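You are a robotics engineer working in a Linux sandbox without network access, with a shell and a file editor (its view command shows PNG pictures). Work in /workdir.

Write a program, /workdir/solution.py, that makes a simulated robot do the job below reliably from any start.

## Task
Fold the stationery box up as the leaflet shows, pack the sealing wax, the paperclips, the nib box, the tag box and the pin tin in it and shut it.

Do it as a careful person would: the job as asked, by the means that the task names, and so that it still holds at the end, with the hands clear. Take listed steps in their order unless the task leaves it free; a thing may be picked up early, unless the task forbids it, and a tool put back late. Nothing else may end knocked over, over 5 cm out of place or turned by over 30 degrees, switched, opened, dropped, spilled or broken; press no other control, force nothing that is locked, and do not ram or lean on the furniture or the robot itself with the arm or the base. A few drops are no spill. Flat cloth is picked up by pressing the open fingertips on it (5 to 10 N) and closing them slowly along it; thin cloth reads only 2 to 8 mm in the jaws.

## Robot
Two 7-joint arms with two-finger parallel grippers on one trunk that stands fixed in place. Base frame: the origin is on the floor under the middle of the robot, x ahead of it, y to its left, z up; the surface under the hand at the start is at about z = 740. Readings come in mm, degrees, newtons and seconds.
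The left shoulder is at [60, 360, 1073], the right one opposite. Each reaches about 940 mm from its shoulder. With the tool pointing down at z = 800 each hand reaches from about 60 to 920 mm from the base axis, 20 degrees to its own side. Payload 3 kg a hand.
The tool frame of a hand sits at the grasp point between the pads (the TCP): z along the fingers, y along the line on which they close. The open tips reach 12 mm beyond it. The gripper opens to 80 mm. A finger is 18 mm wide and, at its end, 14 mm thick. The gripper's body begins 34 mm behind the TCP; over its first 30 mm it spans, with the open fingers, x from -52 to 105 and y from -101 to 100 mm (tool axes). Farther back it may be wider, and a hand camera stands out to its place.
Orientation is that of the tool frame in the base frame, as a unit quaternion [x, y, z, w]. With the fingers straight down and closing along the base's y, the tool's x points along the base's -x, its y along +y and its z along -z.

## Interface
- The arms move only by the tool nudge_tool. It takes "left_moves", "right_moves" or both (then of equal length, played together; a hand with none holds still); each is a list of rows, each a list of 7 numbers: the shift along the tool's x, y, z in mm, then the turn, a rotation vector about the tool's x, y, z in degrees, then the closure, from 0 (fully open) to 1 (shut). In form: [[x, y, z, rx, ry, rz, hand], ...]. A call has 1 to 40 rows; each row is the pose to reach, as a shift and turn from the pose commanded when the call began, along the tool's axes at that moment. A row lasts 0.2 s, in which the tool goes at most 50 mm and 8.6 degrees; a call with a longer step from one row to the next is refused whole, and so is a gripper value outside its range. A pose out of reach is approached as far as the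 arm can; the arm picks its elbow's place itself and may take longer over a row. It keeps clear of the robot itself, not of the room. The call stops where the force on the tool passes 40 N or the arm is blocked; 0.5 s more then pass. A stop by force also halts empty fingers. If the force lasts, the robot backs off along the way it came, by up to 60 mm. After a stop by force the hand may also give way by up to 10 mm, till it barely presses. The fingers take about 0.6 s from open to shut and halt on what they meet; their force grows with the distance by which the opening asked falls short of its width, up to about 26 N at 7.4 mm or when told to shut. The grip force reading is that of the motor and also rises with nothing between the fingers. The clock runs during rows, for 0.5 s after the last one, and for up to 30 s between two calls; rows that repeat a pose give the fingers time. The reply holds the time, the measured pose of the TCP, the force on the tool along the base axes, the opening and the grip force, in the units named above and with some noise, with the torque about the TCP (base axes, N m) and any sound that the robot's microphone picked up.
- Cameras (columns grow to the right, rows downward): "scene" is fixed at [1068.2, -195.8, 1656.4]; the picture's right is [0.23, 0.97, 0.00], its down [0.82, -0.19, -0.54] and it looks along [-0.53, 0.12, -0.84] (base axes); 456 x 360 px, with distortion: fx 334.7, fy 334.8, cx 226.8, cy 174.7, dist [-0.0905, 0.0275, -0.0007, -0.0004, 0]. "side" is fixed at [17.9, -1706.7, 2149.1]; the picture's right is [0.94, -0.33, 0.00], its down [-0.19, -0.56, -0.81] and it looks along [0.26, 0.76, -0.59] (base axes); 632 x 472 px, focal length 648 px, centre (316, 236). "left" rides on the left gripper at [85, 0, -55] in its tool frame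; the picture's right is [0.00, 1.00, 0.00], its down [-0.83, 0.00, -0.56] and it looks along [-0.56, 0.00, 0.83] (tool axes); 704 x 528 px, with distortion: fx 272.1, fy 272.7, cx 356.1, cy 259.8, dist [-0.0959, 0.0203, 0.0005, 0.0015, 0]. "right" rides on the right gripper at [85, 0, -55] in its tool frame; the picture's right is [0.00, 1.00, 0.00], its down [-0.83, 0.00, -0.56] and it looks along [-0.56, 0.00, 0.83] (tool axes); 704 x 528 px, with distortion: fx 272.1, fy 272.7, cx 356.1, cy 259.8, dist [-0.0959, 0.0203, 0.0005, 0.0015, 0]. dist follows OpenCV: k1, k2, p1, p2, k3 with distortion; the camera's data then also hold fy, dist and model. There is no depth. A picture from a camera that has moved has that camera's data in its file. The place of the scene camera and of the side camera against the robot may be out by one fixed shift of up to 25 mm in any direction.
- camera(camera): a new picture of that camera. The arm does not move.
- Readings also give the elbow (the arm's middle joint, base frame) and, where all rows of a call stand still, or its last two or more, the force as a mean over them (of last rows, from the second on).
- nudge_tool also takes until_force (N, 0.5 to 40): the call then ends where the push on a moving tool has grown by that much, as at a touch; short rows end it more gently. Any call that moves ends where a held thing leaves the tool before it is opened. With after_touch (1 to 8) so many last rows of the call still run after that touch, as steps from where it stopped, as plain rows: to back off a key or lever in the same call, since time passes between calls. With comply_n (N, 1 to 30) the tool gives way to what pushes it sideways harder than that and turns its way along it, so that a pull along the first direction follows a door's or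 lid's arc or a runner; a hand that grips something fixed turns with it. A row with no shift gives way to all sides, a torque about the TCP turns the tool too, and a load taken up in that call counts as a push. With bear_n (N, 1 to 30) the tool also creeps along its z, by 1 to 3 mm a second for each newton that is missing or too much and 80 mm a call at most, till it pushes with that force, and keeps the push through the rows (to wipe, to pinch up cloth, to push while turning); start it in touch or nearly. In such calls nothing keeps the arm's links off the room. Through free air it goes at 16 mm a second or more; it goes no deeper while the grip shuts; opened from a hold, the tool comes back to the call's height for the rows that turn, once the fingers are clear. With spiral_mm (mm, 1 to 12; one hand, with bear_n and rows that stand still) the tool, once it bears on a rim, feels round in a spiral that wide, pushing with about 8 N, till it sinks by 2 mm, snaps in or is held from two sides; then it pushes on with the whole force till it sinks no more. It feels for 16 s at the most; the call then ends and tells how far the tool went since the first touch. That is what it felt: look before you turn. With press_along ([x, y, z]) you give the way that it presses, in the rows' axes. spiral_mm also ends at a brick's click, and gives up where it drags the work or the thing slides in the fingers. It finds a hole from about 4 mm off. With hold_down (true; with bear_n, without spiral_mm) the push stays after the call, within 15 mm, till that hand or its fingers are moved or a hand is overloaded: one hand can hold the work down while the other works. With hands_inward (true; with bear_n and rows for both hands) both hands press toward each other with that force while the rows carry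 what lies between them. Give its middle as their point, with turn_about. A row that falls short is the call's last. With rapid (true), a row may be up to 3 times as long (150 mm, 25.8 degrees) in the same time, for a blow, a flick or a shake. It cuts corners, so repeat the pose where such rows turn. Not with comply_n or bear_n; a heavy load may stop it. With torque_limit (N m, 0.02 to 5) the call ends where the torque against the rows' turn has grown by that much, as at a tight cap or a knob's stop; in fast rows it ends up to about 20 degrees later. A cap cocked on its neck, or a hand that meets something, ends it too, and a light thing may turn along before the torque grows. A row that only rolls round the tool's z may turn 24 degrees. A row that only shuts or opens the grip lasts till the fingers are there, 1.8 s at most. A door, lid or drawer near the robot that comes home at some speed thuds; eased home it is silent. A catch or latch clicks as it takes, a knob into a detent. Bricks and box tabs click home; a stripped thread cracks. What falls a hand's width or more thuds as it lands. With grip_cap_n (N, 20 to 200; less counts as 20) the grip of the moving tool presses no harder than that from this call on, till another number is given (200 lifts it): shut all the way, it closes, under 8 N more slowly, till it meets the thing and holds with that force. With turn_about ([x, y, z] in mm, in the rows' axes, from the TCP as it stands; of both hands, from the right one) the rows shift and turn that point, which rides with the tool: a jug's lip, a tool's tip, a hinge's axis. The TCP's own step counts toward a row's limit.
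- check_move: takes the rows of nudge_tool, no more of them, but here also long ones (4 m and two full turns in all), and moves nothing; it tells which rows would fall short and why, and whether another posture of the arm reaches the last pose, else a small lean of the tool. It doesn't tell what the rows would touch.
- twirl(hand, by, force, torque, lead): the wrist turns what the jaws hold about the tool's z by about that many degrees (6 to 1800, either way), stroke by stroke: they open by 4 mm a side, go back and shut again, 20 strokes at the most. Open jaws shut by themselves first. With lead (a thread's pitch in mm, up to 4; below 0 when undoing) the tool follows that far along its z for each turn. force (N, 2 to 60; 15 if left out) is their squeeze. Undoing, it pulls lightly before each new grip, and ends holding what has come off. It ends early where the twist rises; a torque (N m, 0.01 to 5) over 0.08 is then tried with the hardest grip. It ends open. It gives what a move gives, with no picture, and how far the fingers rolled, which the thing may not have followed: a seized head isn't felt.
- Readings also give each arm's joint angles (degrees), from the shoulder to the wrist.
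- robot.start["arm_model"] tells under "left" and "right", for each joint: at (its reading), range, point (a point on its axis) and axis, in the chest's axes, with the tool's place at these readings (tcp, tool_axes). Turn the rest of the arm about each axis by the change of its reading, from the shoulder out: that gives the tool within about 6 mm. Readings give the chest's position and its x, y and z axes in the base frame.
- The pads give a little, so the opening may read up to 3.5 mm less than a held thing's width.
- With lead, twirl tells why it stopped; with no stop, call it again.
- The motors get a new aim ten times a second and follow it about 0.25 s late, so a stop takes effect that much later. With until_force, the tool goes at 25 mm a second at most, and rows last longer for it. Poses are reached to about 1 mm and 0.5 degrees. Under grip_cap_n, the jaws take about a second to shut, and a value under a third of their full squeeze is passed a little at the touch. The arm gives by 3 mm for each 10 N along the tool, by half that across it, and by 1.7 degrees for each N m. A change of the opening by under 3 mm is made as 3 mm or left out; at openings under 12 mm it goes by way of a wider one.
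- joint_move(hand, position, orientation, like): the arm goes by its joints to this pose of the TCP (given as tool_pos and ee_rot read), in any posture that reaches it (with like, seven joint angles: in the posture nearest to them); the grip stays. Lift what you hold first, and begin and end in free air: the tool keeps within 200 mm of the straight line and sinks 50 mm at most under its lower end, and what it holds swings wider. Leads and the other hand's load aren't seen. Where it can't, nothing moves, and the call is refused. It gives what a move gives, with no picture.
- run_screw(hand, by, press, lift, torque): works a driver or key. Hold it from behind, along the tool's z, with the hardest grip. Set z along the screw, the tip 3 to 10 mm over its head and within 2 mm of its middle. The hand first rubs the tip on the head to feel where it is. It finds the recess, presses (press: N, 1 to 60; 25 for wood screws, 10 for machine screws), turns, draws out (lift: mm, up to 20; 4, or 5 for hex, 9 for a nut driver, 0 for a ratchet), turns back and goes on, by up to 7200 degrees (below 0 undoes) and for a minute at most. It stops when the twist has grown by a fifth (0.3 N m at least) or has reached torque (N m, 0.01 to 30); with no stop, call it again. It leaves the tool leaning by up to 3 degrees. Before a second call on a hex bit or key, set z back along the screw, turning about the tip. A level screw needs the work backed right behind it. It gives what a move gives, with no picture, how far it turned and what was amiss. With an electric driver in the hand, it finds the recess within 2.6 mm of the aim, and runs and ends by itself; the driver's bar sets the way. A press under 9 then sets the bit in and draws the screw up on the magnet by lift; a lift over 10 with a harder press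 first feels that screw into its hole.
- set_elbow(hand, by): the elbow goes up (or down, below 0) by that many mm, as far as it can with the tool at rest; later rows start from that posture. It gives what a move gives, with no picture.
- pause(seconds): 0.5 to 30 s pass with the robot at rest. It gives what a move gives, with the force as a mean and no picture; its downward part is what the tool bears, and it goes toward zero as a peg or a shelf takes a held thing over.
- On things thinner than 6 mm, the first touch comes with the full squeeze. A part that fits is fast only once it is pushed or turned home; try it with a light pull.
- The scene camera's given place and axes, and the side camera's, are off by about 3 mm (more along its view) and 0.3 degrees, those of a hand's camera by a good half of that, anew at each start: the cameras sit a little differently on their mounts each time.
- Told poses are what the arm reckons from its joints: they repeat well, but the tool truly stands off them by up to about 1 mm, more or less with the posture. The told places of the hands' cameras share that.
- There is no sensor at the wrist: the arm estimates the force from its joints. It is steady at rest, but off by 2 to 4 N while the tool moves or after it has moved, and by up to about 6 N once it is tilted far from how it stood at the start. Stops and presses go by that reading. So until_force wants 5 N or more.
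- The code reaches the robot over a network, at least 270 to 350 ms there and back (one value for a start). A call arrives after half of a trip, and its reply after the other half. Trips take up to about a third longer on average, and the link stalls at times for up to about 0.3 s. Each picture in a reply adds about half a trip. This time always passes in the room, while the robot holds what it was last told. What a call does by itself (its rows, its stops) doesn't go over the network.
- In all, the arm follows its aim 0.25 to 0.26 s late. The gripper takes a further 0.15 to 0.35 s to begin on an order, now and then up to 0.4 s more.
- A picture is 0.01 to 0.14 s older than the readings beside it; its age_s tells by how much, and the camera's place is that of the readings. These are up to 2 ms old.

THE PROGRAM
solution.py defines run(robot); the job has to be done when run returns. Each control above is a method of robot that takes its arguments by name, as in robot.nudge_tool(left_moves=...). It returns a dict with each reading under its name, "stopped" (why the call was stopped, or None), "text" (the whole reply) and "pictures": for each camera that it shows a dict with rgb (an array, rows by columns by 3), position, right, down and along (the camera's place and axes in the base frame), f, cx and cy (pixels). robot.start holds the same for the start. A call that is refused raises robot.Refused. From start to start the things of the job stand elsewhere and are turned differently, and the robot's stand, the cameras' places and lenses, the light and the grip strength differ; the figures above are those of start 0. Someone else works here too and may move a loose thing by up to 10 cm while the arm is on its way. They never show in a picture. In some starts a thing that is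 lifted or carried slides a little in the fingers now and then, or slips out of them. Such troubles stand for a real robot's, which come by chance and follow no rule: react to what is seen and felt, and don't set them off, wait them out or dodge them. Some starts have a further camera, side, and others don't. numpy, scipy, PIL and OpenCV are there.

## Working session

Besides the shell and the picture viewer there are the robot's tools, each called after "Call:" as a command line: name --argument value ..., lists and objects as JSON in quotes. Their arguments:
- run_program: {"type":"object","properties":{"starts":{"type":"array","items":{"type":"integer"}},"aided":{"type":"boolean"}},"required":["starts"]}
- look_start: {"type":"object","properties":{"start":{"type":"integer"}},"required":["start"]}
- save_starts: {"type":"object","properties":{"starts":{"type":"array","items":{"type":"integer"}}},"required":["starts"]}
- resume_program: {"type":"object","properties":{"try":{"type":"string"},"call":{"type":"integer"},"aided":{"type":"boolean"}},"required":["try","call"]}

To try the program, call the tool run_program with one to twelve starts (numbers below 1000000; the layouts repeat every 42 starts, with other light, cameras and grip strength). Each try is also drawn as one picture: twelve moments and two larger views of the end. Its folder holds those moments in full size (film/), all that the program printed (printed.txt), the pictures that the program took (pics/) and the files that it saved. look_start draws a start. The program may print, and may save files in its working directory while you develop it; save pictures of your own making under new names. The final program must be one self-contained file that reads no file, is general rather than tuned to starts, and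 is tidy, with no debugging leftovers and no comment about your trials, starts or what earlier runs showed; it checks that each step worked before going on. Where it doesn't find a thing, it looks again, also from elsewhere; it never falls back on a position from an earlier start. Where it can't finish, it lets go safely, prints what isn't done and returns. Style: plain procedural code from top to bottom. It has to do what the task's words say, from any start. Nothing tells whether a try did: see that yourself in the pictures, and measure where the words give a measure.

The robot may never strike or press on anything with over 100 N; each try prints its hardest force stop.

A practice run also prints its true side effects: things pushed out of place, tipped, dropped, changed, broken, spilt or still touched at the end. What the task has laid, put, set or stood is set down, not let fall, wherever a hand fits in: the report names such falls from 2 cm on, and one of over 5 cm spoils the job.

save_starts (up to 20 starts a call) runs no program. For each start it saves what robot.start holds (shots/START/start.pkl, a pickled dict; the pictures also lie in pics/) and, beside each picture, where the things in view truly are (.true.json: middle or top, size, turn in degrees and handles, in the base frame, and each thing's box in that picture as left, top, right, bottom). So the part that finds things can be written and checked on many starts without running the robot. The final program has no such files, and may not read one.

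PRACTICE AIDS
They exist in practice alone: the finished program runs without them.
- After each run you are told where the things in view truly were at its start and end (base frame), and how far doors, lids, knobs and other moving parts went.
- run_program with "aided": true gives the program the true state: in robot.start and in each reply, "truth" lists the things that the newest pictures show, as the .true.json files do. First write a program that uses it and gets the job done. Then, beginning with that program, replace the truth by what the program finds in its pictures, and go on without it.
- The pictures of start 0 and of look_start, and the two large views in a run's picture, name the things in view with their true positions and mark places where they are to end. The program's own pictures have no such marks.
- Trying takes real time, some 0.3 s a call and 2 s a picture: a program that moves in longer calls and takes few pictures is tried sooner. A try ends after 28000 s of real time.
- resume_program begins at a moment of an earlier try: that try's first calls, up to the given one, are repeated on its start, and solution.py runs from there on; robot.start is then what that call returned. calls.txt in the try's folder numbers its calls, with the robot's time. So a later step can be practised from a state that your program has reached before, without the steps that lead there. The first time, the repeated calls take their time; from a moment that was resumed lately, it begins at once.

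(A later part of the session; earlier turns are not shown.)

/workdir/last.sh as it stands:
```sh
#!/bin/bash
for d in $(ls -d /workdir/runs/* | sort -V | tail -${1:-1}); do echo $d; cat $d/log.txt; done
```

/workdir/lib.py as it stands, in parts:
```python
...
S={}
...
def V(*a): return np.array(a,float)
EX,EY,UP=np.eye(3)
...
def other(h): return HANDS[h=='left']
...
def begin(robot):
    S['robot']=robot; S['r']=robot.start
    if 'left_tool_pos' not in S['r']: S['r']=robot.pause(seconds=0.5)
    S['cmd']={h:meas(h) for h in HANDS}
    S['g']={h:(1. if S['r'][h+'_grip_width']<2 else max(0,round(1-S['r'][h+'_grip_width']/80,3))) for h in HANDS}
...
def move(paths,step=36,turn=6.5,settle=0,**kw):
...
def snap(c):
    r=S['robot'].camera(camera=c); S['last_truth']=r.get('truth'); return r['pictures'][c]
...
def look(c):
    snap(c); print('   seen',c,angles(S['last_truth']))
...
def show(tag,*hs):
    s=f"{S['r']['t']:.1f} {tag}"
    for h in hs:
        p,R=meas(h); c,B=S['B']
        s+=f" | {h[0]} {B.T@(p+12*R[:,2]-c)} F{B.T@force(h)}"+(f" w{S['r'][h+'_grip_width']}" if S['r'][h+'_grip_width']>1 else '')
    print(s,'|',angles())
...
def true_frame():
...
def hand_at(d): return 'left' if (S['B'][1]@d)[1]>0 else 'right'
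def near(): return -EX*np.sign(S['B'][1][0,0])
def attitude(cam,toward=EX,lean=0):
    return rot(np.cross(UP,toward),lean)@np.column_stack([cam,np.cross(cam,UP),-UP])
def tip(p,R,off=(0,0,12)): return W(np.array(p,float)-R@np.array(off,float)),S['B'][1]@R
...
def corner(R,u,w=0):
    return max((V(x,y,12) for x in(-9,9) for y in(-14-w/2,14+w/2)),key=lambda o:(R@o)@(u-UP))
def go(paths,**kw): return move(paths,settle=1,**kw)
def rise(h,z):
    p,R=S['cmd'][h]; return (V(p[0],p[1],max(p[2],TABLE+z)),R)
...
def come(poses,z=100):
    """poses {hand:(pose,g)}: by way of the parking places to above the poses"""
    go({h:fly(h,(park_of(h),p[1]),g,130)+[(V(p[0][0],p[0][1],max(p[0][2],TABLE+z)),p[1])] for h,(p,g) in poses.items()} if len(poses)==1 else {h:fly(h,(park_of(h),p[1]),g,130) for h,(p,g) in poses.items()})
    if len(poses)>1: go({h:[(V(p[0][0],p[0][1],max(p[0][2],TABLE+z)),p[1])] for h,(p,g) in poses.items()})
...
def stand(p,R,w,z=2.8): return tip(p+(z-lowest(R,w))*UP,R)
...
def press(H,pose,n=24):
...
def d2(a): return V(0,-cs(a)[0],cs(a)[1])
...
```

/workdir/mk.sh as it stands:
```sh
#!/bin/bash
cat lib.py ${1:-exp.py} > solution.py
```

Call:
resume_program --try "049_start0" --call 74 --aided true

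```text
start 0: the program ran to its end; ended at 236 s after 14 calls; force stops 0; side effects: vr box is still touched; picture: runs/052_start0/film.png
truly, at the start (base frame, mm): stationery box middle [556.0, -35.0, 741.0], turned -8.0 degrees; sealing wax middle [571.0, -381.0, 749.0], turned -118.0 degrees; stationery box inside top [556.0, -33.0, 743.0], turned -8.0 degrees; paperclips middle [728.0, -227.0, 750.0], turned -100.0 degrees; nib box middle [554.0, 385.0, 749.0], turned 87.0 degrees; tag box middle [782.0, 302.0, 749.0], turned -51.0 degrees; pin tin middle [695.0, -416.0, 750.0], turned -120.0 degrees; stationery box lid middle [586.0, 169.0, 741.0], turned to 0.0 degrees (shut 90.0, open 0.0); stationery box back wall middle [571.0, 70.0, 741.0], turned to -0.0 degrees (shut 90.0, open 0.0); stationery box left lid wing middle [477.0, 188.0, 741.0], turned to 0.0 degrees (shut 90.0, open 0.0); stationery box left back ear middle [452.0, 87.0, 741.0], turned to 0.0 degrees (shut 90.0, open 0.0); stationery box inner wall middle [532.0, -193.0, 741.0], turned to 0.0 degrees (shut 90.0, open 0.0); stationery box lid flap middle [599.0, 264.0, 741.0], turned to 0.0 degrees (shut 90.0, open 0.0); stationery box wall top middle [536.0, -166.0, 741.0], turned to -0.0 degrees (shut 90.0, open 0.0); stationery box right lid wing middle [695.0, 156.0, 741.0], turned to 0.0 degrees (shut 90.0, open 0.0); stationery box right back ear middle [690.0, 52.0, 741.0], turned to 0.0 degrees (shut 90.0, open 0.0)
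truly, at the end (base frame, mm): stationery box middle [562.0, -36.0, 741.0], turned -10.0 degrees; sealing wax middle [571.0, -381.0, 749.0], turned -118.0 degrees; stationery box inside top [562.0, -34.0, 743.0], turned -10.0 degrees; paperclips middle [708.0, -176.0, 750.0], turned -101.0 degrees; nib box middle [554.0, 385.0, 749.0], turned 87.0 degrees; tag box middle [782.0, 302.0, 749.0], turned -51.0 degrees; pin tin middle [695.0, -416.0, 750.0], turned -120.0 degrees; stationery box back wall middle [580.0, 68.0, 742.0], turned to 0.0 degrees (shut 90.0, open 0.0); stationery box right back ear middle [650.0, 39.0, 768.0], turned to 67.3 degrees (shut 90.0, open 0.0); stationery box left back ear middle [503.0, 65.0, 768.0], turned to 65.8 degrees (shut 90.0, open 0.0); stationery box right side middle [660.0, -53.0, 765.0], turned to 82.7 degrees (shut 90.0, open 0.0); stationery box left front ear middle [479.0, -102.0, 769.0], turned to 88.4 degrees (shut 90.0, open 0.0); stationery box left side middle [464.0, -19.0, 765.0], turned to 82.6 degrees (shut 90.0, open 0.0); stationery box right front ear middle [618.0, -127.0, 769.0], turned to 85.2 degrees (shut 90.0, open 0.0); stationery box front wall middle [544.0, -140.0, 741.0], turned to -0.0 degrees (shut 90.0, open 0.0); stationery box wall top middle [540.0, -167.0, 743.0], turned to 20.7 degrees (shut 90.0, open 0.0)
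truly, parts that move: stationery box lid turns from 90 (shut) to 0 (open) degrees: 0 at the start, 0 to 0.1 on the way, 0 at the end; stationery box back wall turns from 90 (shut) to 0 (open) degrees: -0 at the start, -0.1 to -0 on the way, 0 at the end; stationery box left lid wing turns from 90 (shut) to 0 (open) degrees: 0 at the start, 0 to 0 on the way, 0 at the end; stationery box left back ear turns from 90 (shut) to 0 (open) degrees: 0 at the start, -39.9 to 126.7 on the way, 65.8 at the end; stationery box inner wall turns from 90 (shut) to 0 (open) degrees: 0 at the start, 0 to 18.4 on the way, 4.3 at the end; stationery box lid flap turns from 90 (shut) to 0 (open) degrees: 0 at the start, 0 to 0 on the way, 0 at the end; stationery box wall top turns from 90 (shut) to 0 (open) degrees: -0 at the start, -0.1 to 42.5 on the way, 20.7 at the end; stationery box right lid wing turns from 90 (shut) to 0 (open) degrees: 0 at the start, 0 to 0 on the way, 0 at the end
```

```bash
cd /workdir && ./last.sh
```

```text
/workdir/runs/052_start0
209.0 0 60 | r [11.1 -163.4 47.8] F[-6.6 -9.1 11.5] | @562,-34,-9 iw=18 lbe=66 ls=83 rbe=67 rfe=85 rs=83 wt=42
211.0 15 60 | r [13.5 -146.4 62.5] F[2.6 -0.9 -1.6] | @562,-35,-9 iw=4 lbe=66 ls=83 rbe=67 rfe=85 rs=83 wt=21
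212.8 30 60 | r [13.2 -129.8 75.7] F[0.8 0.1 0.4] | @562,-35,-9 iw=4 lbe=66 lfe=88 rbe=67 rfe=85 rs=83 wt=21
214.8 45 60 | r [13.2 -109.1 84.4] F[1.9 -0.3 -1.0] | @562,-35,-9 iw=4 lbe=66 lfe=88 rbe=67 rfe=85 rs=83 wt=21
216.8 60 60 | r [13.2 -87.5 87.0] F[0.9 -1.0 0.5] | @562,-35,-9 iw=4 lbe=66 lfe=88 rbe=67 rfe=85 rs=83 wt=21
218.8 75 62 | r [13.1 -63.8 82.7] F[1.6 0.5 -0.1] | @562,-35,-9 lbe=66 lfe=88 ls=83 rbe=67 rfe=85 rs=83 wt=21
220.5 85 65 | r [13.1 -48.6 74.8] F[1.5 -0.8 1.0] | @562,-35,-10 lbe=66 lfe=88 ls=83 rbe=67 rfe=85 rs=83 wt=21
222.0 85 80 | r [13.7 -42.8 63.1] F[2.2 -1.5 0.3] | @562,-35,-10 lbe=66 lfe=88 ls=83 rbe=67 rfe=85 rs=83 wt=21
223.5 85 95 | r [13.4 -40.1 50.0] F[1.6 -0.4 0.5] | @562,-35,-10 lbe=66 lfe=88 ls=83 rbe=67 rfe=85 rs=83 wt=21
225.0 85 110 | r [13.2 -41.3 37.1] F[0.5 -0.3 0.9] | @562,-35,-10 lbe=66 lfe=88 ls=83 rbe=67 rfe=85 rs=83 wt=21
226.6 85 125 | r [13.0 -45.5 26.8] F[0.7 0.1 0.5] | @562,-36,-10 lbe=66 lfe=88 ls=83 rbe=67 rfe=85 rs=83 wt=21
228.1 85 140 | r [13.2 -52.2 16.8] F[1.6 -0.6 -0.2] | @562,-36,-10 iw=4 lbe=66 lfe=88 rbe=67 rfe=85 rs=83 wt=21
233.0 dwell | r [13.2 -52.0 16.9] F[1.4 -1.1 0.0] | @562,-36,-10 iw=4 lbe=66 lfe=88 rbe=67 rfe=85 rs=83 wt=21
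236.1 released | r [-0.8 -67.8 108.4] F[1.6 -1.1 -0.4] | @562,-36,-10 lbe=66 lfe=88 ls=83 rbe=67 rfe=85 rs=83 wt=21
```

```bash
cd /workdir; cat > exp.py <<'E'
def on_inner(fw,bend,r):
    wt=min(88,bend-12)
    return V(0,-81.5,1.4)+48.2*d2(fw)+6.7*d2(fw+wt)+r*d2(fw+bend)+1.4*d2(fw+bend-90)
def main(robot):
    begin(robot); true_frame()
    h=hand_at(-EY); H=other(h); u=EY
    R=attitude(-EY,-EY,22); off=V(-9,0,12)
    move({h:[tip(V(0,-190,80),R,off),tip(V(0,-186,12),R,off)]})
    for fw,b,r,lean in((0,25,38,22),(5,42,40,22),(20,48,42,22),(45,48,42,22),(70,50,42,22),(83,55,42,22),(84,70,43,22),(84,85,44,20),(84,96,45,15),(84,110,27,10),(84,125,27,10),(84,140,27,10)):
        R2=attitude(-EY,-EY,lean)
        move({h:[tip(on_inner(fw,b,r),R2,V(-9 if r>35 else 9,0,12))]},step=5); show(f'{fw} {b}',h)
    S['r']=robot.pause(seconds=2); show('dwell',h)
    move({h:[tip(on_inner(80,b,30),R2,V(9,0,12)) for b in(130,100,60)]+[tip(V(0,-70,110),R2)]},step=10); show('released',h)
    R=attitude(near()); s=np.sign(R[1,1])
    ph=stand(EY*155,attitude(EY,EY,15),72)
    def lead(fw,b,r,w): return (*tip(on_inner(fw,b,r),R,V(0,s*(w/2+14*(b<=92)),12)),1-w/80)
    come({H:(ph,0.1),h:(tip(V(0,-100,110),R),.25)}); press(H,ph,16)
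    snap(h); true_frame()
    move({h:[lead(52,60,43,60)]},step=15)
    for a in((55,85,43,60),(70,88,43,60),(88,92,44,60),(88,110,33,55),(88,130,35,45),(88,150,38,32),(88,165,40,22)):
        move({h:[lead(*a)]},step=5); show(f'{a}',h)
    go({H:[(ph[0]+10*UP,ph[1])]})
    move({h:[(*tip(V(0,-78,10),R),1)]},step=3,settle=8); show('closed',h)
    for z in(5,2,-1):
        move({h:[tip(V(0,-78,z),R)]},step=2,settle=1); show(f'z {z}',h)
    move({h:[tip(V(0,-78,8),R)]},step=2,settle=1)
    move({h:[(*tip(V(0,-78,8),R),.8)]},settle=3); show('open',h)
E
./mk.sh
```

```text
(no output)
```

Call:
resume_program --try "052_start0" --call 88 --aided true

```text
start 0: the program ran to its end; ended at 308 s after 36 calls; force stops 0; side effects: none; picture: runs/053_start0/film.png
truly, at the start (base frame, mm): stationery box middle [556.0, -35.0, 741.0], turned -8.0 degrees; sealing wax middle [571.0, -381.0, 749.0], turned -118.0 degrees; stationery box inside top [556.0, -33.0, 743.0], turned -8.0 degrees; paperclips middle [728.0, -227.0, 750.0], turned -100.0 degrees; nib box middle [554.0, 385.0, 749.0], turned 87.0 degrees; tag box middle [782.0, 302.0, 749.0], turned -51.0 degrees; pin tin middle [695.0, -416.0, 750.0], turned -120.0 degrees; stationery box lid middle [586.0, 169.0, 741.0], turned to 0.0 degrees (shut 90.0, open 0.0); stationery box back wall middle [571.0, 70.0, 741.0], turned to -0.0 degrees (shut 90.0, open 0.0); stationery box left lid wing middle [477.0, 188.0, 741.0], turned to 0.0 degrees (shut 90.0, open 0.0); stationery box left back ear middle [452.0, 87.0, 741.0], turned to 0.0 degrees (shut 90.0, open 0.0); stationery box inner wall middle [532.0, -193.0, 741.0], turned to 0.0 degrees (shut 90.0, open 0.0); stationery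 box lid flap middle [599.0, 264.0, 741.0], turned to 0.0 degrees (shut 90.0, open 0.0); stationery box wall top middle [536.0, -166.0, 741.0], turned to -0.0 degrees (shut 90.0, open 0.0); stationery box right lid wing middle [695.0, 156.0, 741.0], turned to 0.0 degrees (shut 90.0, open 0.0); stationery box right back ear middle [690.0, 52.0, 741.0], turned to 0.0 degrees (shut 90.0, open 0.0)
truly, at the end (base frame, mm): stationery box middle [561.0, -36.0, 742.0], turned -10.0 degrees; sealing wax middle [571.0, -381.0, 749.0], turned -118.0 degrees; stationery box inside top [562.0, -34.0, 743.0], turned -10.0 degrees; paperclips middle [708.0, -176.0, 750.0], turned -101.0 degrees; nib box middle [554.0, 385.0, 749.0], turned 87.0 degrees; tag box middle [782.0, 302.0, 749.0], turned -51.0 degrees; pin tin middle [695.0, -416.0, 750.0], turned -120.0 degrees; stationery box front wall middle [543.0, -140.0, 742.0], turned to 2.3 degrees (shut 90.0, open 0.0); stationery box lid middle [596.0, 167.0, 741.0], turned to 0.0 degrees (shut 90.0, open 0.0); stationery box back wall middle [579.0, 68.0, 742.0], turned to -0.0 degrees (shut 90.0, open 0.0); stationery box wall top middle [539.0, -167.0, 745.0], turned to 20.9 degrees (shut 90.0, open 0.0); stationery box left front ear middle [478.0, -102.0, 769.0], turned to 88.4 degrees (shut 90.0, open 0.0); stationery box right front ear middle [617.0, -127.0, 769.0], turned to 85.2 degrees (shut 90.0, open 0.0); stationery box inner wall middle [535.0, -190.0, 757.0], turned to 4.9 degrees (shut 90.0, open 0.0); stationery box left back ear middle [502.0, 65.0, 768.0], turned to 65.8 degrees (shut 90.0, open 0.0); stationery box right back ear middle [650.0, 39.0, 768.0], turned to 67.3 degrees (shut 90.0, open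 0.0)
truly, parts that move: stationery box lid turns from 90 (shut) to 0 (open) degrees: 0 at the start, 0 to 0 on the way, 0 at the end; stationery box back wall turns from 90 (shut) to 0 (open) degrees: -0 at the start, -0 to -0 on the way, -0 at the end; stationery box left lid wing turns from 90 (shut) to 0 (open) degrees: 0 at the start, 0 to 0 on the way, 0 at the end; stationery box left back ear turns from 90 (shut) to 0 (open) degrees: 0 at the start, 0 to 65.9 on the way, 65.8 at the end; stationery box inner wall turns from 90 (shut) to 0 (open) degrees: 0 at the start, 0 to 18.4 on the way, 4.9 at the end; stationery box lid flap turns from 90 (shut) to 0 (open) degrees: 0 at the start, 0 to 0 on the way, 0 at the end; stationery box wall top turns from 90 (shut) to 0 (open) degrees: -0 at the start, -0 to 42.5 on the way, 20.9 at the end; stationery box right lid wing turns from 90 (shut) to 0 (open) degrees: 0 at the start, 0 to 0 on the way, 0 at the end
```

```bash
cd /workdir && ./last.sh
```

```text
/workdir/runs/053_start0
240.8 0 25 | r [0.4 -181.0 15.3] F[1.8 -2.9 1.4] | @562,-36,-10 iw=7 lbe=66 ls=83 rbe=67 rfe=85 rs=83 wt=24
242.8 5 42 | r [0.2 -171.8 34.4] F[2.5 -1.7 -1.1] | @562,-36,-10 fw=8 iw=9 lbe=66 ls=83 rbe=67 rfe=85 rs=83 wt=31
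244.9 20 48 | r [0.7 -157.0 58.2] F[2.1 -3.1 -2.5] | @562,-36,-10 fw=16 iw=12 lbe=66 ls=83 rbe=67 rfe=85 rs=83 wt=40
247.4 45 48 | r [-0.1 -124.1 80.6] F[2.3 -1.6 -1.2] | @562,-36,-10 fw=2 iw=5 lbe=66 lfe=88 rbe=67 rfe=85 rs=83 wt=21
250.1 70 50 | r [0.3 -84.8 87.3] F[2.0 -0.8 -1.3] | @562,-36,-10 fw=2 iw=5 lbe=66 lfe=88 rbe=67 rfe=85 rs=83 wt=21
252.0 83 55 | r [0.2 -61.9 80.3] F[1.1 -0.6 -0.3] | @562,-36,-10 fw=2 lbe=66 lfe=88 ls=83 rbe=67 rfe=85 rs=83 wt=21
253.6 84 70 | r [0.2 -52.0 70.3] F[1.9 -0.7 -0.7] | @562,-36,-10 fw=2 lbe=66 lfe=88 ls=83 rbe=67 rfe=85 rs=83 wt=21
255.1 84 85 | r [0.5 -46.6 58.7] F[1.5 0.2 -0.7] | @562,-36,-10 fw=2 lbe=66 lfe=88 ls=83 rbe=67 rfe=85 rs=83 wt=21
256.5 84 96 | r [-0.0 -44.4 50.0] F[1.7 -0.2 -1.4] | @562,-36,-10 fw=2 lbe=66 lfe=88 ls=83 rbe=67 rfe=85 rs=83 wt=21
257.6 84 110 | r [-0.3 -45.3 46.5] F[1.1 0.1 -0.4] | @562,-36,-10 fw=2 lbe=66 lfe=88 ls=83 rbe=67 rfe=85 rs=83 wt=21
258.9 84 125 | r [-0.4 -47.1 40.2] F[1.9 -0.1 1.1] | @562,-36,-10 fw=2 iw=5 lbe=66 lfe=88 rbe=67 rfe=85 rs=83 wt=21
260.3 84 140 | r [-0.4 -51.3 33.5] F[1.5 0.1 0.6] | @562,-36,-10 fw=2 iw=5 lbe=66 lfe=88 rbe=67 rfe=85 rs=83 wt=21
263.1 dwell | r [-0.2 -51.3 33.8] F[1.5 0.1 0.4] | @562,-36,-10 fw=2 iw=5 lbe=66 lfe=88 rbe=67 rfe=85 rs=83 wt=21
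266.0 released | r [0.4 -70.2 109.7] F[2.5 0.5 -0.5] | @562,-36,-10 fw=2 lbe=66 lfe=88 ls=83 rbe=67 rfe=85 rs=83 wt=21
279.3 hold 3 | l [-2.0 154.8 4.7] F[-9.4 1.1 29.3] w72.0 | @561,-36,-10 fw=2 iw=5 lbe=66 lfe=88 rbe=67 rfe=85 wt=21
284.3 (55, 85, 43, 60) | r [-0.2 -118.1 75.2] F[2.5 0.0 0.4] w60.2 | @561,-36,-10 fw=2 iw=5 lbe=66 lfe=88 rbe=67 rfe=85 wt=21
286.3 (70, 88, 43, 60) | r [-0.5 -97.2 68.0] F[1.0 -0.3 0.4] w60.2 | @561,-36,-10 fw=2 iw=5 lbe=66 lfe=88 rbe=67 rfe=85 wt=21
288.4 (88, 92, 44, 60) | r [-0.1 -77.4 51.9] F[1.8 0.2 -0.3] w60.2 | @561,-36,-10 fw=2 iw=5 lbe=66 lfe=88 rbe=67 rfe=85 wt=21
289.9 (88, 110, 33, 55) | r [-0.2 -73.5 42.0] F[2.0 -0.4 -0.1] w55.0 | @561,-36,-10 fw=2 iw=5 lbe=66 lfe=88 rbe=67 rfe=85 wt=21
291.4 (88, 130, 35, 45) | r [-0.1 -71.8 29.4] F[1.0 -0.0 1.2] w45.1 | @561,-36,-10 fw=2 iw=5 lbe=66 lfe=88 rbe=67 rfe=85 wt=21
292.9 (88, 150, 38, 32) | r [-0.1 -72.2 18.6] F[0.9 -0.7 0.2] w32.3 | @561,-36,-10 fw=2 iw=5 lbe=66 lfe=88 rbe=67 rfe=85 wt=21
294.1 (88, 165, 40, 22) | r [-0.3 -75.2 12.0] F[0.9 -0.4 0.4] w22.1 | @561,-36,-10 fw=2 iw=5 lbe=66 lfe=88 rbe=67 rfe=85 wt=21
298.6 closed | r [0.5 -78.6 9.2] F[1.6 -0.1 0.1] | @561,-36,-10 fw=2 iw=5 lbe=66 lfe=88 rbe=67 rfe=85 wt=21
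300.4 z 5 | r [0.5 -78.7 5.0] F[1.0 0.5 1.2] | @561,-36,-10 fw=2 iw=5 lbe=66 lfe=88 rbe=67 rfe=85 wt=21
301.9 z 2 | r [0.4 -78.6 3.5] F[-0.6 -1.0 5.9] | @561,-36,-10 fw=2 iw=5 lbe=66 lfe=88 rbe=67 rfe=85 wt=21
303.4 z -1 | r [0.4 -78.6 3.4] F[-2.9 -2.9 13.6] | @561,-36,-10 fw=2 iw=5 lbe=66 lfe=88 rbe=67 rfe=85 wt=21
307.8 open | r [0.5 -78.8 7.8] F[1.8 -0.8 -1.0] w16.0 | @561,-36,-10 fw=2 iw=5 lbe=66 lfe=88 rbe=67 rfe=85 wt=21
```

```bash
cd /workdir; sed -i 's/((0,25,38,22),(5,42,40,22),(20,48,42,22),(45,48,42,22),(70,50,42,22),(83,55,42,22),(84,70,43,22),(84,85,44,20),(84,96,45,15),/((0,25,34,22),(5,42,31,22),(20,48,31,22),(45,48,31,22),(70,50,32,22),(82,55,33,22),(84,70,36,22),(84,85,40,20),(84,96,44,15),/; s/V(-9 if r>35 else 9,0,12)/V(-9 if b<100 else 9,0,12)/' exp.py; ./mk.sh
```

```text
(no output)
```

Call:
resume_program --try "052_start0" --call 88 --aided true

```text
start 0: the program ran to its end; ended at 259 s after 13 calls; force stops 1, the hardest at 43 N; side effects: vr box is still touched; vr box inner is still touched; picture: runs/054_start0/film.png
truly, at the start (base frame, mm): stationery box middle [556.0, -35.0, 741.0], turned -8.0 degrees; sealing wax middle [571.0, -381.0, 749.0], turned -118.0 degrees; stationery box inside top [556.0, -33.0, 743.0], turned -8.0 degrees; paperclips middle [728.0, -227.0, 750.0], turned -100.0 degrees; nib box middle [554.0, 385.0, 749.0], turned 87.0 degrees; tag box middle [782.0, 302.0, 749.0], turned -51.0 degrees; pin tin middle [695.0, -416.0, 750.0], turned -120.0 degrees; stationery box lid middle [586.0, 169.0, 741.0], turned to 0.0 degrees (shut 90.0, open 0.0); stationery box back wall middle [571.0, 70.0, 741.0], turned to -0.0 degrees (shut 90.0, open 0.0); stationery box left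 lid wing middle [477.0, 188.0, 741.0], turned to 0.0 degrees (shut 90.0, open 0.0); stationery box left back ear middle [452.0, 87.0, 741.0], turned to 0.0 degrees (shut 90.0, open 0.0); stationery box inner wall middle [532.0, -193.0, 741.0], turned to 0.0 degrees (shut 90.0, open 0.0); stationery box lid flap middle [599.0, 264.0, 741.0], turned to 0.0 degrees (shut 90.0, open 0.0); stationery box wall top middle [536.0, -166.0, 741.0], turned to -0.0 degrees (shut 90.0, open 0.0); stationery box right lid wing middle [695.0, 156.0, 741.0], turned to 0.0 degrees (shut 90.0, open 0.0); stationery box right back ear middle [690.0, 52.0, 741.0], turned to 0.0 degrees (shut 90.0, open 0.0)
truly, at the end (base frame, mm): stationery box middle [564.0, -34.0, 741.0], turned -9.0 degrees; sealing wax middle [571.0, -381.0, 749.0], turned -118.0 degrees; stationery box inside top [564.0, -33.0, 743.0], turned -9.0 degrees; paperclips middle [708.0, -176.0, 750.0], turned -101.0 degrees; nib box middle [554.0, 385.0, 749.0], turned 87.0 degrees; tag box middle [782.0, 302.0, 749.0], turned -51.0 degrees; pin tin middle [695.0, -416.0, 750.0], turned -120.0 degrees; stationery box inner wall middle [556.0, -84.0, 794.0], turned to 13.8 degrees (shut 90.0, open 0.0); stationery box wall top middle [551.0, -111.0, 791.0], turned to 69.0 degrees (shut 90.0, open 0.0); stationery box front wall middle [551.0, -114.0, 766.0], turned to 90.9 degrees (shut 90.0, open 0.0); stationery box back wall middle [581.0, 70.0, 742.0], turned to 0.0 degrees (shut 90.0, open 0.0); stationery box right back ear middle [651.0, 41.0, 767.0], turned to 67.3 degrees (shut 90.0, open 0.0); stationery box left front ear middle [483.0, -96.0, 768.0], turned to 98.4 degrees (shut 90.0, open 0.0); stationery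 box right front ear middle [621.0, -118.0, 768.0], turned to 98.4 degrees (shut 90.0, open 0.0); stationery box left back ear middle [505.0, 66.0, 767.0], turned to 65.8 degrees (shut 90.0, open 0.0); stationery box right side middle [661.0, -50.0, 766.0], turned to 85.4 degrees (shut 90.0, open 0.0)
truly, parts that move: stationery box lid turns from 90 (shut) to 0 (open) degrees: 0 at the start, 0 to 0 on the way, 0 at the end; stationery box back wall turns from 90 (shut) to 0 (open) degrees: -0 at the start, -0 to 0.2 on the way, 0 at the end; stationery box left lid wing turns from 90 (shut) to 0 (open) degrees: 0 at the start, 0 to 0 on the way, 0 at the end; stationery box left back ear turns from 90 (shut) to 0 (open) degrees: 0 at the start, 0 to 65.8 on the way, 65.8 at the end; stationery box inner wall turns from 90 (shut) to 0 (open) degrees: 0 at the start, 0 to 15.2 on the way, 13.8 at the end; stationery box lid flap turns from 90 (shut) to 0 (open) degrees: 0 at the start, 0 to 0 on the way, 0 at the end; stationery box wall top turns from 90 (shut) to 0 (open) degrees: -0 at the start, -0 to 69.3 on the way, 69 at the end; stationery box right lid wing turns from 90 (shut) to 0 (open) degrees: 0 at the start, 0 to 0 on the way, 0 at the end
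```

```bash
cd /workdir && ./last.sh | sed 's/[lr]be=[0-9]* //g'
```

```text
/workdir/runs/054_start0
240.8 0 25 | r [0.8 -178.0 13.3] F[1.4 -3.1 1.8] | @562,-36,-10 iw=8 ls=83 rfe=85 rs=83 wt=26
242.6 5 42 | r [0.5 -166.9 28.5] F[3.0 -2.4 -0.4] | @562,-36,-10 fw=6 iw=11 ls=83 rfe=85 rs=83 wt=35
244.5 20 48 | r [0.3 -152.8 47.7] F[1.6 -1.9 -3.5] | @562,-36,-10 fw=17 iw=12 lfe=88 rfe=85 rs=83 wt=39
246.8 45 48 | r [0.5 -125.6 70.4] F[2.0 -3.1 -1.2] | @562,-36,-10 fw=41 iw=12 lfe=88 rfe=85 rs=83 wt=42
249.3 70 50 | r [-0.0 -90.3 78.0] F[2.1 -2.1 0.5] | @562,-36,-10 fw=71 iw=11 lfe=88 rfe=86 rs=83 wt=37
251.2 82 55 | r [-0.1 -70.4 75.3] F[1.4 -1.9 -0.3] | @562,-36,-10 fw=85 iw=12 lfe=89 rfe=89 rs=83 wt=38
252.7 84 70 | r [0.1 -59.1 68.3] F[1.8 -1.9 2.6] | @562,-36,-10 fw=91 iw=14 lfe=95 rfe=95 rs=83 wt=45
254.1 84 85 | r [-0.2 -52.5 59.5] F[0.8 -6.1 5.4] | @562,-36,-10 fw=93 iw=15 lfe=112 rfe=112 rs=82 wt=62
255.4 84 96 | r [0.5 -51.0 57.3] F[-6.4 -16.7 19.5] | @562,-36,-9 fw=93 iw=15 lfe=114 rfe=114 rs=83 wt=65
256.6 84 110 | r [1.0 -49.9 55.9] F[-4.4 -17.1 21.6] | @562,-35,-9 fw=92 iw=15 lfe=114 rfe=114 rs=84 wt=67
257.9 84 125 | r [0.8 -50.1 55.3] F[-8.6 -15.4 34.8] | @562,-35,-9 fw=92 iw=15 lfe=114 rfe=114 rs=84 wt=69
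   ! 259.2 ['stopped in row 2 (right hand): the force on the tool passed its limit at 43 N (the readings are from after the stop)']
     left elbow [318.8, 275.0, 1253.0] q [12.4, 42.6, 19.5, 112.8, -4.9, 22.9, -68.9]
     right elbow [261.0, -275.0, 1316.2] q [19.9, 27.4, 8.3, 127.5, 9.5, 19.6, -61.6]
259.2 ABORT | l [1.4 50.4 4.4] F[2.3 0.8 3.3] w79.4 | r [2.1 -50.3 56.5] F[1.4 -0.9 5.7] | @564,-34,-9 fw=91 iw=14 lfe=98 rfe=98 rs=85 wt=69
```

```bash
cd /workdir; python3 - <<'E'
s=open('exp.py').read()
s=s.replace("""    move({h:[tip(V(0,-190,80),R,off),""","""    R0=attitude(-EY,-EY,5)
    move({h:[(*tip(V(0,-80,65),R0),0)]},settle=4)
    for z in(50,46,42):
        move({h:[tip(V(0,-80,z),R0)]},step=3,settle=1); show(f'tap {z}',h)
    move({h:[tip(V(0,-80,80),R0)]}); show('tapped',h)
    move({h:[(*tip(V(0,-190,80),R,off),1),""")
open('exp.py','w').write(s)
E
./mk.sh
```

```text
(no output)
```

Call:
resume_program --try "052_start0" --call 88 --aided true

```text
start 0: the program ran to its end; ended at 268 s after 17 calls; force stops 1, the hardest at 42 N; side effects: vr box is still touched; vr box inner is still touched; picture: runs/055_start0/film.png
truly, at the start (base frame, mm): stationery box middle [556.0, -35.0, 741.0], turned -8.0 degrees; sealing wax middle [571.0, -381.0, 749.0], turned -118.0 degrees; stationery box inside top [556.0, -33.0, 743.0], turned -8.0 degrees; paperclips middle [728.0, -227.0, 750.0], turned -100.0 degrees; nib box middle [554.0, 385.0, 749.0], turned 87.0 degrees; tag box middle [782.0, 302.0, 749.0], turned -51.0 degrees; pin tin middle [695.0, -416.0, 750.0], turned -120.0 degrees; stationery box lid middle [586.0, 169.0, 741.0], turned to 0.0 degrees (shut 90.0, open 0.0); stationery box back wall middle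 [571.0, 70.0, 741.0], turned to -0.0 degrees (shut 90.0, open 0.0); stationery box left lid wing middle [477.0, 188.0, 741.0], turned to 0.0 degrees (shut 90.0, open 0.0); stationery box left back ear middle [452.0, 87.0, 741.0], turned to 0.0 degrees (shut 90.0, open 0.0); stationery box inner wall middle [532.0, -193.0, 741.0], turned to 0.0 degrees (shut 90.0, open 0.0); stationery box lid flap middle [599.0, 264.0, 741.0], turned to 0.0 degrees (shut 90.0, open 0.0); stationery box wall top middle [536.0, -166.0, 741.0], turned to -0.0 degrees (shut 90.0, open 0.0); stationery box right lid wing middle [695.0, 156.0, 741.0], turned to 0.0 degrees (shut 90.0, open 0.0); stationery box right back ear middle [690.0, 52.0, 741.0], turned to 0.0 degrees (shut 90.0, open 0.0)
truly, at the end (base frame, mm): stationery box middle [563.0, -34.0, 741.0], turned -10.0 degrees; sealing wax middle [571.0, -381.0, 749.0], turned -118.0 degrees; stationery box inside top [563.0, -33.0, 743.0], turned -10.0 degrees; paperclips middle [708.0, -176.0, 750.0], turned -101.0 degrees; nib box middle [554.0, 385.0, 749.0], turned 87.0 degrees; tag box middle [782.0, 302.0, 749.0], turned -51.0 degrees; pin tin middle [695.0, -416.0, 750.0], turned -120.0 degrees; stationery box inner wall middle [554.0, -85.0, 795.0], turned to 14.2 degrees (shut 90.0, open 0.0); stationery box wall top middle [550.0, -111.0, 791.0], turned to 67.7 degrees (shut 90.0, open 0.0); stationery box front wall middle [549.0, -114.0, 766.0], turned to 91.0 degrees (shut 90.0, open 0.0); stationery box back wall middle [580.0, 70.0, 741.0], turned to 0.0 degrees (shut 90.0, open 0.0); stationery box right back ear middle [650.0, 41.0, 767.0], turned to 67.3 degrees (shut 90.0, open 0.0); stationery box right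 front ear middle [619.0, -118.0, 768.0], turned to 99.3 degrees (shut 90.0, open 0.0); stationery box left front ear middle [482.0, -95.0, 768.0], turned to 99.4 degrees (shut 90.0, open 0.0); stationery box left back ear middle [504.0, 66.0, 767.0], turned to 65.8 degrees (shut 90.0, open 0.0); stationery box right side middle [660.0, -51.0, 766.0], turned to 85.1 degrees (shut 90.0, open 0.0)
truly, parts that move: stationery box lid turns from 90 (shut) to 0 (open) degrees: 0 at the start, 0 to 0 on the way, 0 at the end; stationery box back wall turns from 90 (shut) to 0 (open) degrees: -0 at the start, -0 to 0.1 on the way, 0 at the end; stationery box left lid wing turns from 90 (shut) to 0 (open) degrees: 0 at the start, 0 to 0 on the way, 0 at the end; stationery box left back ear turns from 90 (shut) to 0 (open) degrees: 0 at the start, 0 to 65.8 on the way, 65.8 at the end; stationery box inner wall turns from 90 (shut) to 0 (open) degrees: 0 at the start, 0 to 15.8 on the way, 14.2 at the end; stationery box lid flap turns from 90 (shut) to 0 (open) degrees: 0 at the start, 0 to 0 on the way, 0 at the end; stationery box wall top turns from 90 (shut) to 0 (open) degrees: -0 at the start, -0 to 67.7 on the way, 67.7 at the end; stationery box right lid wing turns from 90 (shut) to 0 (open) degrees: 0 at the start, 0 to 0 on the way, 0 at the end
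```

```bash
cd /workdir && ./last.sh | sed 's/[lr]be=[0-9]* //g'
```

```text
/workdir/runs/055_start0
240.9 tap 50 | r [-0.3 -80.4 50.1] F[1.0 0.3 1.2] w79.7 | @562,-36,-10 iw=4 lfe=88 rfe=85 rs=83 wt=21
242.4 tap 46 | r [0.5 -80.0 48.9] F[-1.5 -1.2 7.6] w78.7 | @562,-36,-10 iw=4 lfe=89 rfe=85 rs=83 wt=21
244.1 tap 42 | r [0.9 -79.3 47.6] F[-2.6 -1.4 12.9] w77.4 | @562,-36,-10 iw=4 lfe=89 rfe=86 rs=84 wt=21
245.8 tapped | r [0.1 -80.2 80.2] F[2.9 0.8 -0.6] w79.7 | @562,-36,-10 iw=4 lfe=88 rfe=85 rs=83 wt=21
250.5 0 25 | r [0.6 -177.7 13.8] F[1.2 -2.2 0.0] | @562,-36,-10 iw=8 ls=83 rfe=85 rs=83 wt=26
252.1 5 42 | r [0.1 -166.1 27.8] F[0.7 -2.1 -0.7] | @562,-36,-10 fw=7 iw=10 ls=83 rfe=85 rs=83 wt=34
254.1 20 48 | r [0.4 -152.7 48.0] F[2.2 -2.2 -3.1] | @562,-36,-10 fw=18 iw=12 lfe=88 rfe=85 rs=83 wt=39
256.4 45 48 | r [0.1 -125.4 70.1] F[2.5 -2.1 -1.5] | @562,-36,-10 fw=42 iw=12 lfe=88 rfe=85 rs=83 wt=41
258.9 70 50 | r [0.2 -90.3 78.3] F[2.4 -2.6 0.3] | @562,-36,-10 fw=70 iw=12 lfe=88 rfe=86 rs=83 wt=38
260.8 82 55 | r [-0.2 -70.3 75.1] F[2.6 -1.9 1.4] | @562,-36,-10 fw=84 iw=12 lfe=88 rfe=88 rs=83 wt=39
262.4 84 70 | r [-0.2 -58.1 68.0] F[1.9 -0.2 2.1] | @562,-36,-10 fw=91 iw=14 lfe=95 rfe=95 rs=83 wt=46
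263.9 84 85 | r [-0.0 -52.2 60.2] F[1.2 -5.2 5.8] | @562,-36,-10 fw=92 iw=16 lfe=111 rfe=111 rs=83 wt=60
265.2 84 96 | r [0.5 -50.1 57.3] F[-5.2 -15.6 20.3] | @562,-36,-9 fw=93 iw=16 lfe=112 rfe=112 rs=83 wt=65
266.3 84 110 | r [0.5 -50.2 56.2] F[-4.2 -14.9 23.7] | @562,-35,-9 fw=92 iw=16 lfe=113 rfe=113 rs=84 wt=67
   ! 267.8 ['stopped in row 2 (right hand): the force on the tool passed its limit at 42 N (the readings are from after the stop)']
     left elbow [319.0, 274.9, 1253.0] q [12.4, 42.6, 19.6, 112.8, -4.9, 23.0, -68.9]
     right elbow [258.1, -270.0, 1317.1] q [21.8, 27.2, 6.7, 127.3, 12.0, 20.1, -63.6]
267.8 ABORT | l [1.4 50.0 4.8] F[0.4 0.8 2.2] w79.4 | r [1.2 -49.5 57.3] F[1.9 -1.6 4.3] | @563,-34,-10 fw=91 iw=14 lfe=100 rfe=100 rs=85 wt=68
```

```bash
cd /workdir; python3 - <<'E'
s=open('exp.py').read()
a=s.index("    R0=attitude"); b=s.index("    move({h:[(*tip(V(0,-190,80)")
s=s[:a]+"""    R0=attitude(-EY,-EY,15)
    for out in(EX,-EX):
        P=lambda x,z:tip(x*out-62*EY+z*UP,R0,corner(R0,-out)*V(0,1,1))
        move({h:[rise(h,80),P(118,80),P(118,36)]})
        move({h:[P(98,36)]},step=3,settle=2); show('square',h)
        move({h:[P(118,36),P(118,80)]},step=15); show('released',h)
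"""+s[b:]
open('exp.py','w').write(s)
E
./mk.sh
```

```text
(no output)
```

Call:
resume_program --try "052_start0" --call 88 --aided true

```text
start 0: the program ran to its end; ended at 324 s after 42 calls; force stops 0; side effects: none; picture: runs/056_start0/film.png
truly, at the start (base frame, mm): stationery box middle [556.0, -35.0, 741.0], turned -8.0 degrees; sealing wax middle [571.0, -381.0, 749.0], turned -118.0 degrees; stationery box inside top [556.0, -33.0, 743.0], turned -8.0 degrees; paperclips middle [728.0, -227.0, 750.0], turned -100.0 degrees; nib box middle [554.0, 385.0, 749.0], turned 87.0 degrees; tag box middle [782.0, 302.0, 749.0], turned -51.0 degrees; pin tin middle [695.0, -416.0, 750.0], turned -120.0 degrees; stationery box lid middle [586.0, 169.0, 741.0], turned to 0.0 degrees (shut 90.0, open 0.0); stationery box back wall middle [571.0, 70.0, 741.0], turned to -0.0 degrees (shut 90.0, open 0.0); stationery box left lid wing middle [477.0, 188.0, 741.0], turned to 0.0 degrees (shut 90.0, open 0.0); stationery box left back ear middle [452.0, 87.0, 741.0], turned to 0.0 degrees (shut 90.0, open 0.0); stationery box inner wall middle [532.0, -193.0, 741.0], turned to 0.0 degrees (shut 90.0, open 0.0); stationery box lid flap middle [599.0, 264.0, 741.0], turned to 0.0 degrees (shut 90.0, open 0.0); stationery box wall top middle [536.0, -166.0, 741.0], turned to -0.0 degrees (shut 90.0, open 0.0); stationery box right lid wing middle [695.0, 156.0, 741.0], turned to 0.0 degrees (shut 90.0, open 0.0); stationery box right back ear middle [690.0, 52.0, 741.0], turned to 0.0 degrees (shut 90.0, open 0.0)
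truly, at the end (base frame, mm): stationery box middle [562.0, -35.0, 742.0], turned -9.0 degrees; sealing wax middle [571.0, -381.0, 749.0], turned -118.0 degrees; stationery box inside top [562.0, -34.0, 743.0], turned -9.0 degrees; paperclips middle [708.0, -176.0, 750.0], turned -101.0 degrees; nib box middle [554.0, 385.0, 749.0], turned 87.0 degrees; tag box middle [782.0, 302.0, 749.0], turned -51.0 degrees; pin tin middle [695.0, -416.0, 750.0], turned -120.0 degrees; stationery box inner wall middle [550.0, -108.0, 769.0], turned to 104.5 degrees (shut 90.0, open 0.0); stationery box front wall middle [548.0, -116.0, 766.0], turned to 89.5 degrees (shut 90.0, open 0.0); stationery box wall top middle [549.0, -113.0, 791.0], turned to 70.2 degrees (shut 90.0, open 0.0); stationery box lid middle [595.0, 168.0, 741.0], turned to 0.0 degrees (shut 90.0, open 0.0); stationery box back wall middle [579.0, 69.0, 741.0], turned to 0.1 degrees (shut 90.0, open 0.0); stationery box left front ear middle [482.0, -102.0, 766.0], turned to 89.6 degrees (shut 90.0, open 0.0); stationery box right front ear middle [616.0, -124.0, 766.0], turned to 89.6 degrees (shut 90.0, open 0.0); stationery box left back ear middle [505.0, 64.0, 766.0], turned to 65.7 degrees (shut 90.0, open 0.0); stationery box right back ear middle [647.0, 40.0, 766.0], turned to 67.2 degrees (shut 90.0, open 0.0)
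truly, parts that move: stationery box lid turns from 90 (shut) to 0 (open) degrees: 0 at the start, 0 to 0.2 on the way, 0 at the end; stationery box back wall turns from 90 (shut) to 0 (open) degrees: -0 at the start, -0.3 to 0.4 on the way, 0.1 at the end; stationery box left lid wing turns from 90 (shut) to 0 (open) degrees: 0 at the start, 0 to 0 on the way, 0 at the end; stationery box left back ear turns from 90 (shut) to 0 (open) degrees: 0 at the start, 0 to 65.8 on the way, 65.7 at the end; stationery box inner wall turns from 90 (shut) to 0 (open) degrees: 0 at the start, 0 to 104.5 on the way, 104.5 at the end; stationery box lid flap turns from 90 (shut) to 0 (open) degrees: 0 at the start, 0 to 0 on the way, 0 at the end; stationery box wall top turns from 90 (shut) to 0 (open) degrees: -0 at the start, -0 to 97.7 on the way, 70.2 at the end; stationery box right lid wing turns from 90 (shut) to 0 (open) degrees: 0 at the start, 0 to 0 on the way, 0 at the end
```

```bash
cd /workdir && ./last.sh | sed 's/[lr]be=[0-9]* //g'
```

```text
/workdir/runs/056_start0
242.0 square | r [112.0 -62.3 36.0] F[3.1 -0.8 -1.1] | @562,-36,-10 iw=4 ls=83 rfe=85 rs=89 wt=21
244.6 released | r [132.0 -62.9 80.1] F[2.9 -0.5 -1.6] | @562,-36,-10 lfe=88 ls=83 rfe=85 rs=88
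251.2 square | r [-112.1 -63.0 35.5] F[0.4 1.3 -2.0] | @562,-36,-10 iw=4 lfe=88 ls=89 rs=88 wt=21
253.5 released | r [-131.6 -62.4 80.1] F[1.6 -0.5 -1.4] | @562,-36,-10 lfe=88 ls=89 rfe=85 rs=88
258.6 0 25 | r [0.0 -177.5 13.1] F[2.5 -3.3 -0.4] | @562,-36,-10 iw=8 ls=89 rfe=85 rs=88 wt=27
260.3 5 42 | r [0.5 -166.8 28.3] F[2.4 -2.5 -0.9] | @562,-36,-10 fw=6 iw=11 ls=89 rfe=85 rs=88 wt=35
262.2 20 48 | r [-0.1 -152.7 48.0] F[3.0 -1.3 -2.4] | @562,-36,-10 fw=18 iw=12 lfe=88 rfe=85 rs=88 wt=38
264.6 45 48 | r [0.4 -125.6 70.1] F[2.6 -3.0 -0.7] | @562,-36,-10 fw=42 iw=12 lfe=88 rfe=85 rs=88 wt=41
267.1 70 50 | r [0.4 -90.3 78.1] F[2.4 -2.5 -1.0] | @562,-36,-10 fw=70 iw=12 lfe=88 rfe=87 rs=87 wt=37
269.1 82 55 | r [0.2 -70.8 74.9] F[2.0 -1.9 0.7] | @562,-36,-10 fw=84 iw=12 lfe=89 rfe=89 rs=87 wt=40
270.6 84 70 | r [0.3 -58.6 67.7] F[2.7 -1.9 1.5] | @562,-36,-10 fw=90 iw=14 lfe=90 rfe=91 rs=87 wt=46
272.0 84 85 | r [0.6 -52.9 59.9] F[1.9 -7.9 4.6] | @562,-36,-10 fw=91 iw=15 lfe=94 rfe=93 rs=87 wt=65
273.3 84 96 | r [0.3 -46.2 51.7] F[2.6 -2.9 5.5] | @562,-36,-10 fw=91 iw=15 lfe=94 rfe=94 rs=88 wt=82
274.5 84 110 | r [0.4 -45.4 48.3] F[2.5 -2.1 4.7] | @562,-36,-10 fw=91 iw=15 lfe=94 rfe=94 rs=89 wt=88
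275.9 84 125 | r [0.5 -46.3 43.8] F[0.9 0.6 7.7] | @562,-36,-10 fw=91 iw=20 lfe=94 rfe=94 rs=90 wt=93
277.1 84 140 | r [-0.3 -48.7 36.5] F[1.0 6.2 5.4] | @562,-36,-10 fw=89 iw=34 lfe=91 rfe=90 rs=90 wt=98
280.1 dwell | r [-0.3 -49.0 36.1] F[1.1 5.6 4.8] | @562,-36,-10 fw=88 iw=35 lfe=90 rfe=90 rs=90 wt=97
283.0 released | r [-0.1 -70.4 109.3] F[1.0 -0.9 -0.4] | @562,-36,-10 fw=51 iw=17 lfe=88 ls=89 rs=88 wt=55
296.5 hold 3 | l [-2.2 154.9 4.5] F[-9.4 2.4 29.7] w72.3 | @561,-36,-10 fw=51 iw=17 lfe=88 rfe=86 wt=55
301.3 (55, 85, 43, 60) | r [-0.2 -117.3 75.3] F[2.1 -1.2 2.4] w60.2 | @561,-36,-10 fw=56 iw=18 lfe=88 rfe=86 wt=67
303.3 (70, 88, 43, 60) | r [-0.5 -98.2 68.3] F[1.5 -1.3 1.0] w60.2 | @561,-36,-10 fw=69 iw=19 lfe=88 rfe=87 wt=71
305.5 (88, 92, 44, 60) | r [-0.3 -77.4 52.2] F[1.9 -1.9 0.9] w60.2 | @561,-36,-10 fw=86 iw=20 lfe=89 rfe=89 wt=76
306.9 (88, 110, 33, 55) | r [-0.3 -72.6 42.4] F[1.7 -1.9 3.6] w55.0 | @561,-36,-10 fw=88 iw=23 lfe=90 rfe=91 wt=86
308.5 (88, 130, 35, 45) | r [-0.1 -71.6 31.2] F[1.4 0.0 5.0] w45.1 | @562,-36,-10 fw=88 iw=31 lfe=90 rfe=90 wt=97
310.0 (88, 150, 38, 32) | r [0.1 -70.9 20.2] F[1.8 1.9 4.4] w32.6 | @562,-36,-10 fw=88 iw=50 lfe=90 rfe=90 wt=98
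311.4 (88, 165, 40, 22) | r [-0.1 -72.2 16.3] F[0.9 5.8 7.8] w22.7 | @562,-36,-10 fw=89 iw=61 lfe=90 rfe=90 wt=97
315.6 closed | r [0.2 -75.2 15.3] F[-0.9 3.6 12.5] w21.1 | @561,-39,-9 fw=89 iw=70 lfe=90 rfe=90 wt=91
317.3 z 5 | r [0.1 -75.5 15.3] F[-5.3 -0.8 25.2] w19.8 | @561,-39,-9 fw=89 iw=77 lfe=90 rfe=90 wt=86
318.9 z 2 | r [0.2 -75.5 15.3] F[-7.5 -2.3 31.3] w19.5 | @561,-39,-9 fw=90 iw=79 lfe=90 rfe=90 wt=84
320.4 z -1 | r [0.5 -75.5 14.3] F[-9.0 -3.0 35.6] w19.5 | @561,-39,-9 fw=90 iw=80 lfe=90 rfe=90 wt=83
   ! 324.1 ['stopped in row 2 (right hand): the held thing left the tool']
     left elbow [319.0, 331.0, 1269.9] q [-0.4, 39.0, 22.0, 120.6, 4.4, 20.6, -86.9]
     right elbow [267.1, -243.0, 1296.8] q [30.6, 32.0, -3.1, 126.2, 7.1, 20.8, 30.7]
324.1 ABORT | l [-1.1 155.4 6.2] F[0.7 1.2 0.6] w72.3 | r [0.4 -75.5 14.5] F[-0.0 -0.3 3.0] w13.8 | @562,-36,-9 fw=89 iw=100 lfe=90 rfe=90 wt=72
```

```bash
cd /workdir; cp exp.py exp_056.py; tail -7 runs/056_start0/calls.txt; cat > exp.py <<'E'
def mv(*a,**k):
    try: move(*a,**k)
    except Abort: pass
def main(robot):
    begin(robot); true_frame()
    h=hand_at(-EY); H=other(h); u=EY
    R=attitude(near())
    mv({H:[rise(H,30)],h:[tip(V(0,-72,19),R)]},step=4); show('free',h)
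    mv({h:[(*tip(V(0,-78,19),R),1)]},step=2,settle=8); show('closed',h)
    mv({h:[(*tip(V(0,-78,19),R),1)]},settle=8); show('closed',h)
    mv({h:[(*tip(V(0,-78,19),R),.8)]},settle=3); show('open',h)
    mv({h:[(*tip(V(0,-74,19),R),.65)]},settle=3); show('open',h)
    look(h)
E
./mk.sh
```

```text
124 312.7 s nudge_tool
125 315.6 s nudge_tool
126 317.3 s nudge_tool
127 318.9 s nudge_tool
128 320.4 s nudge_tool
129 322.5 s nudge_tool
130 324.1 s nudge_tool
```

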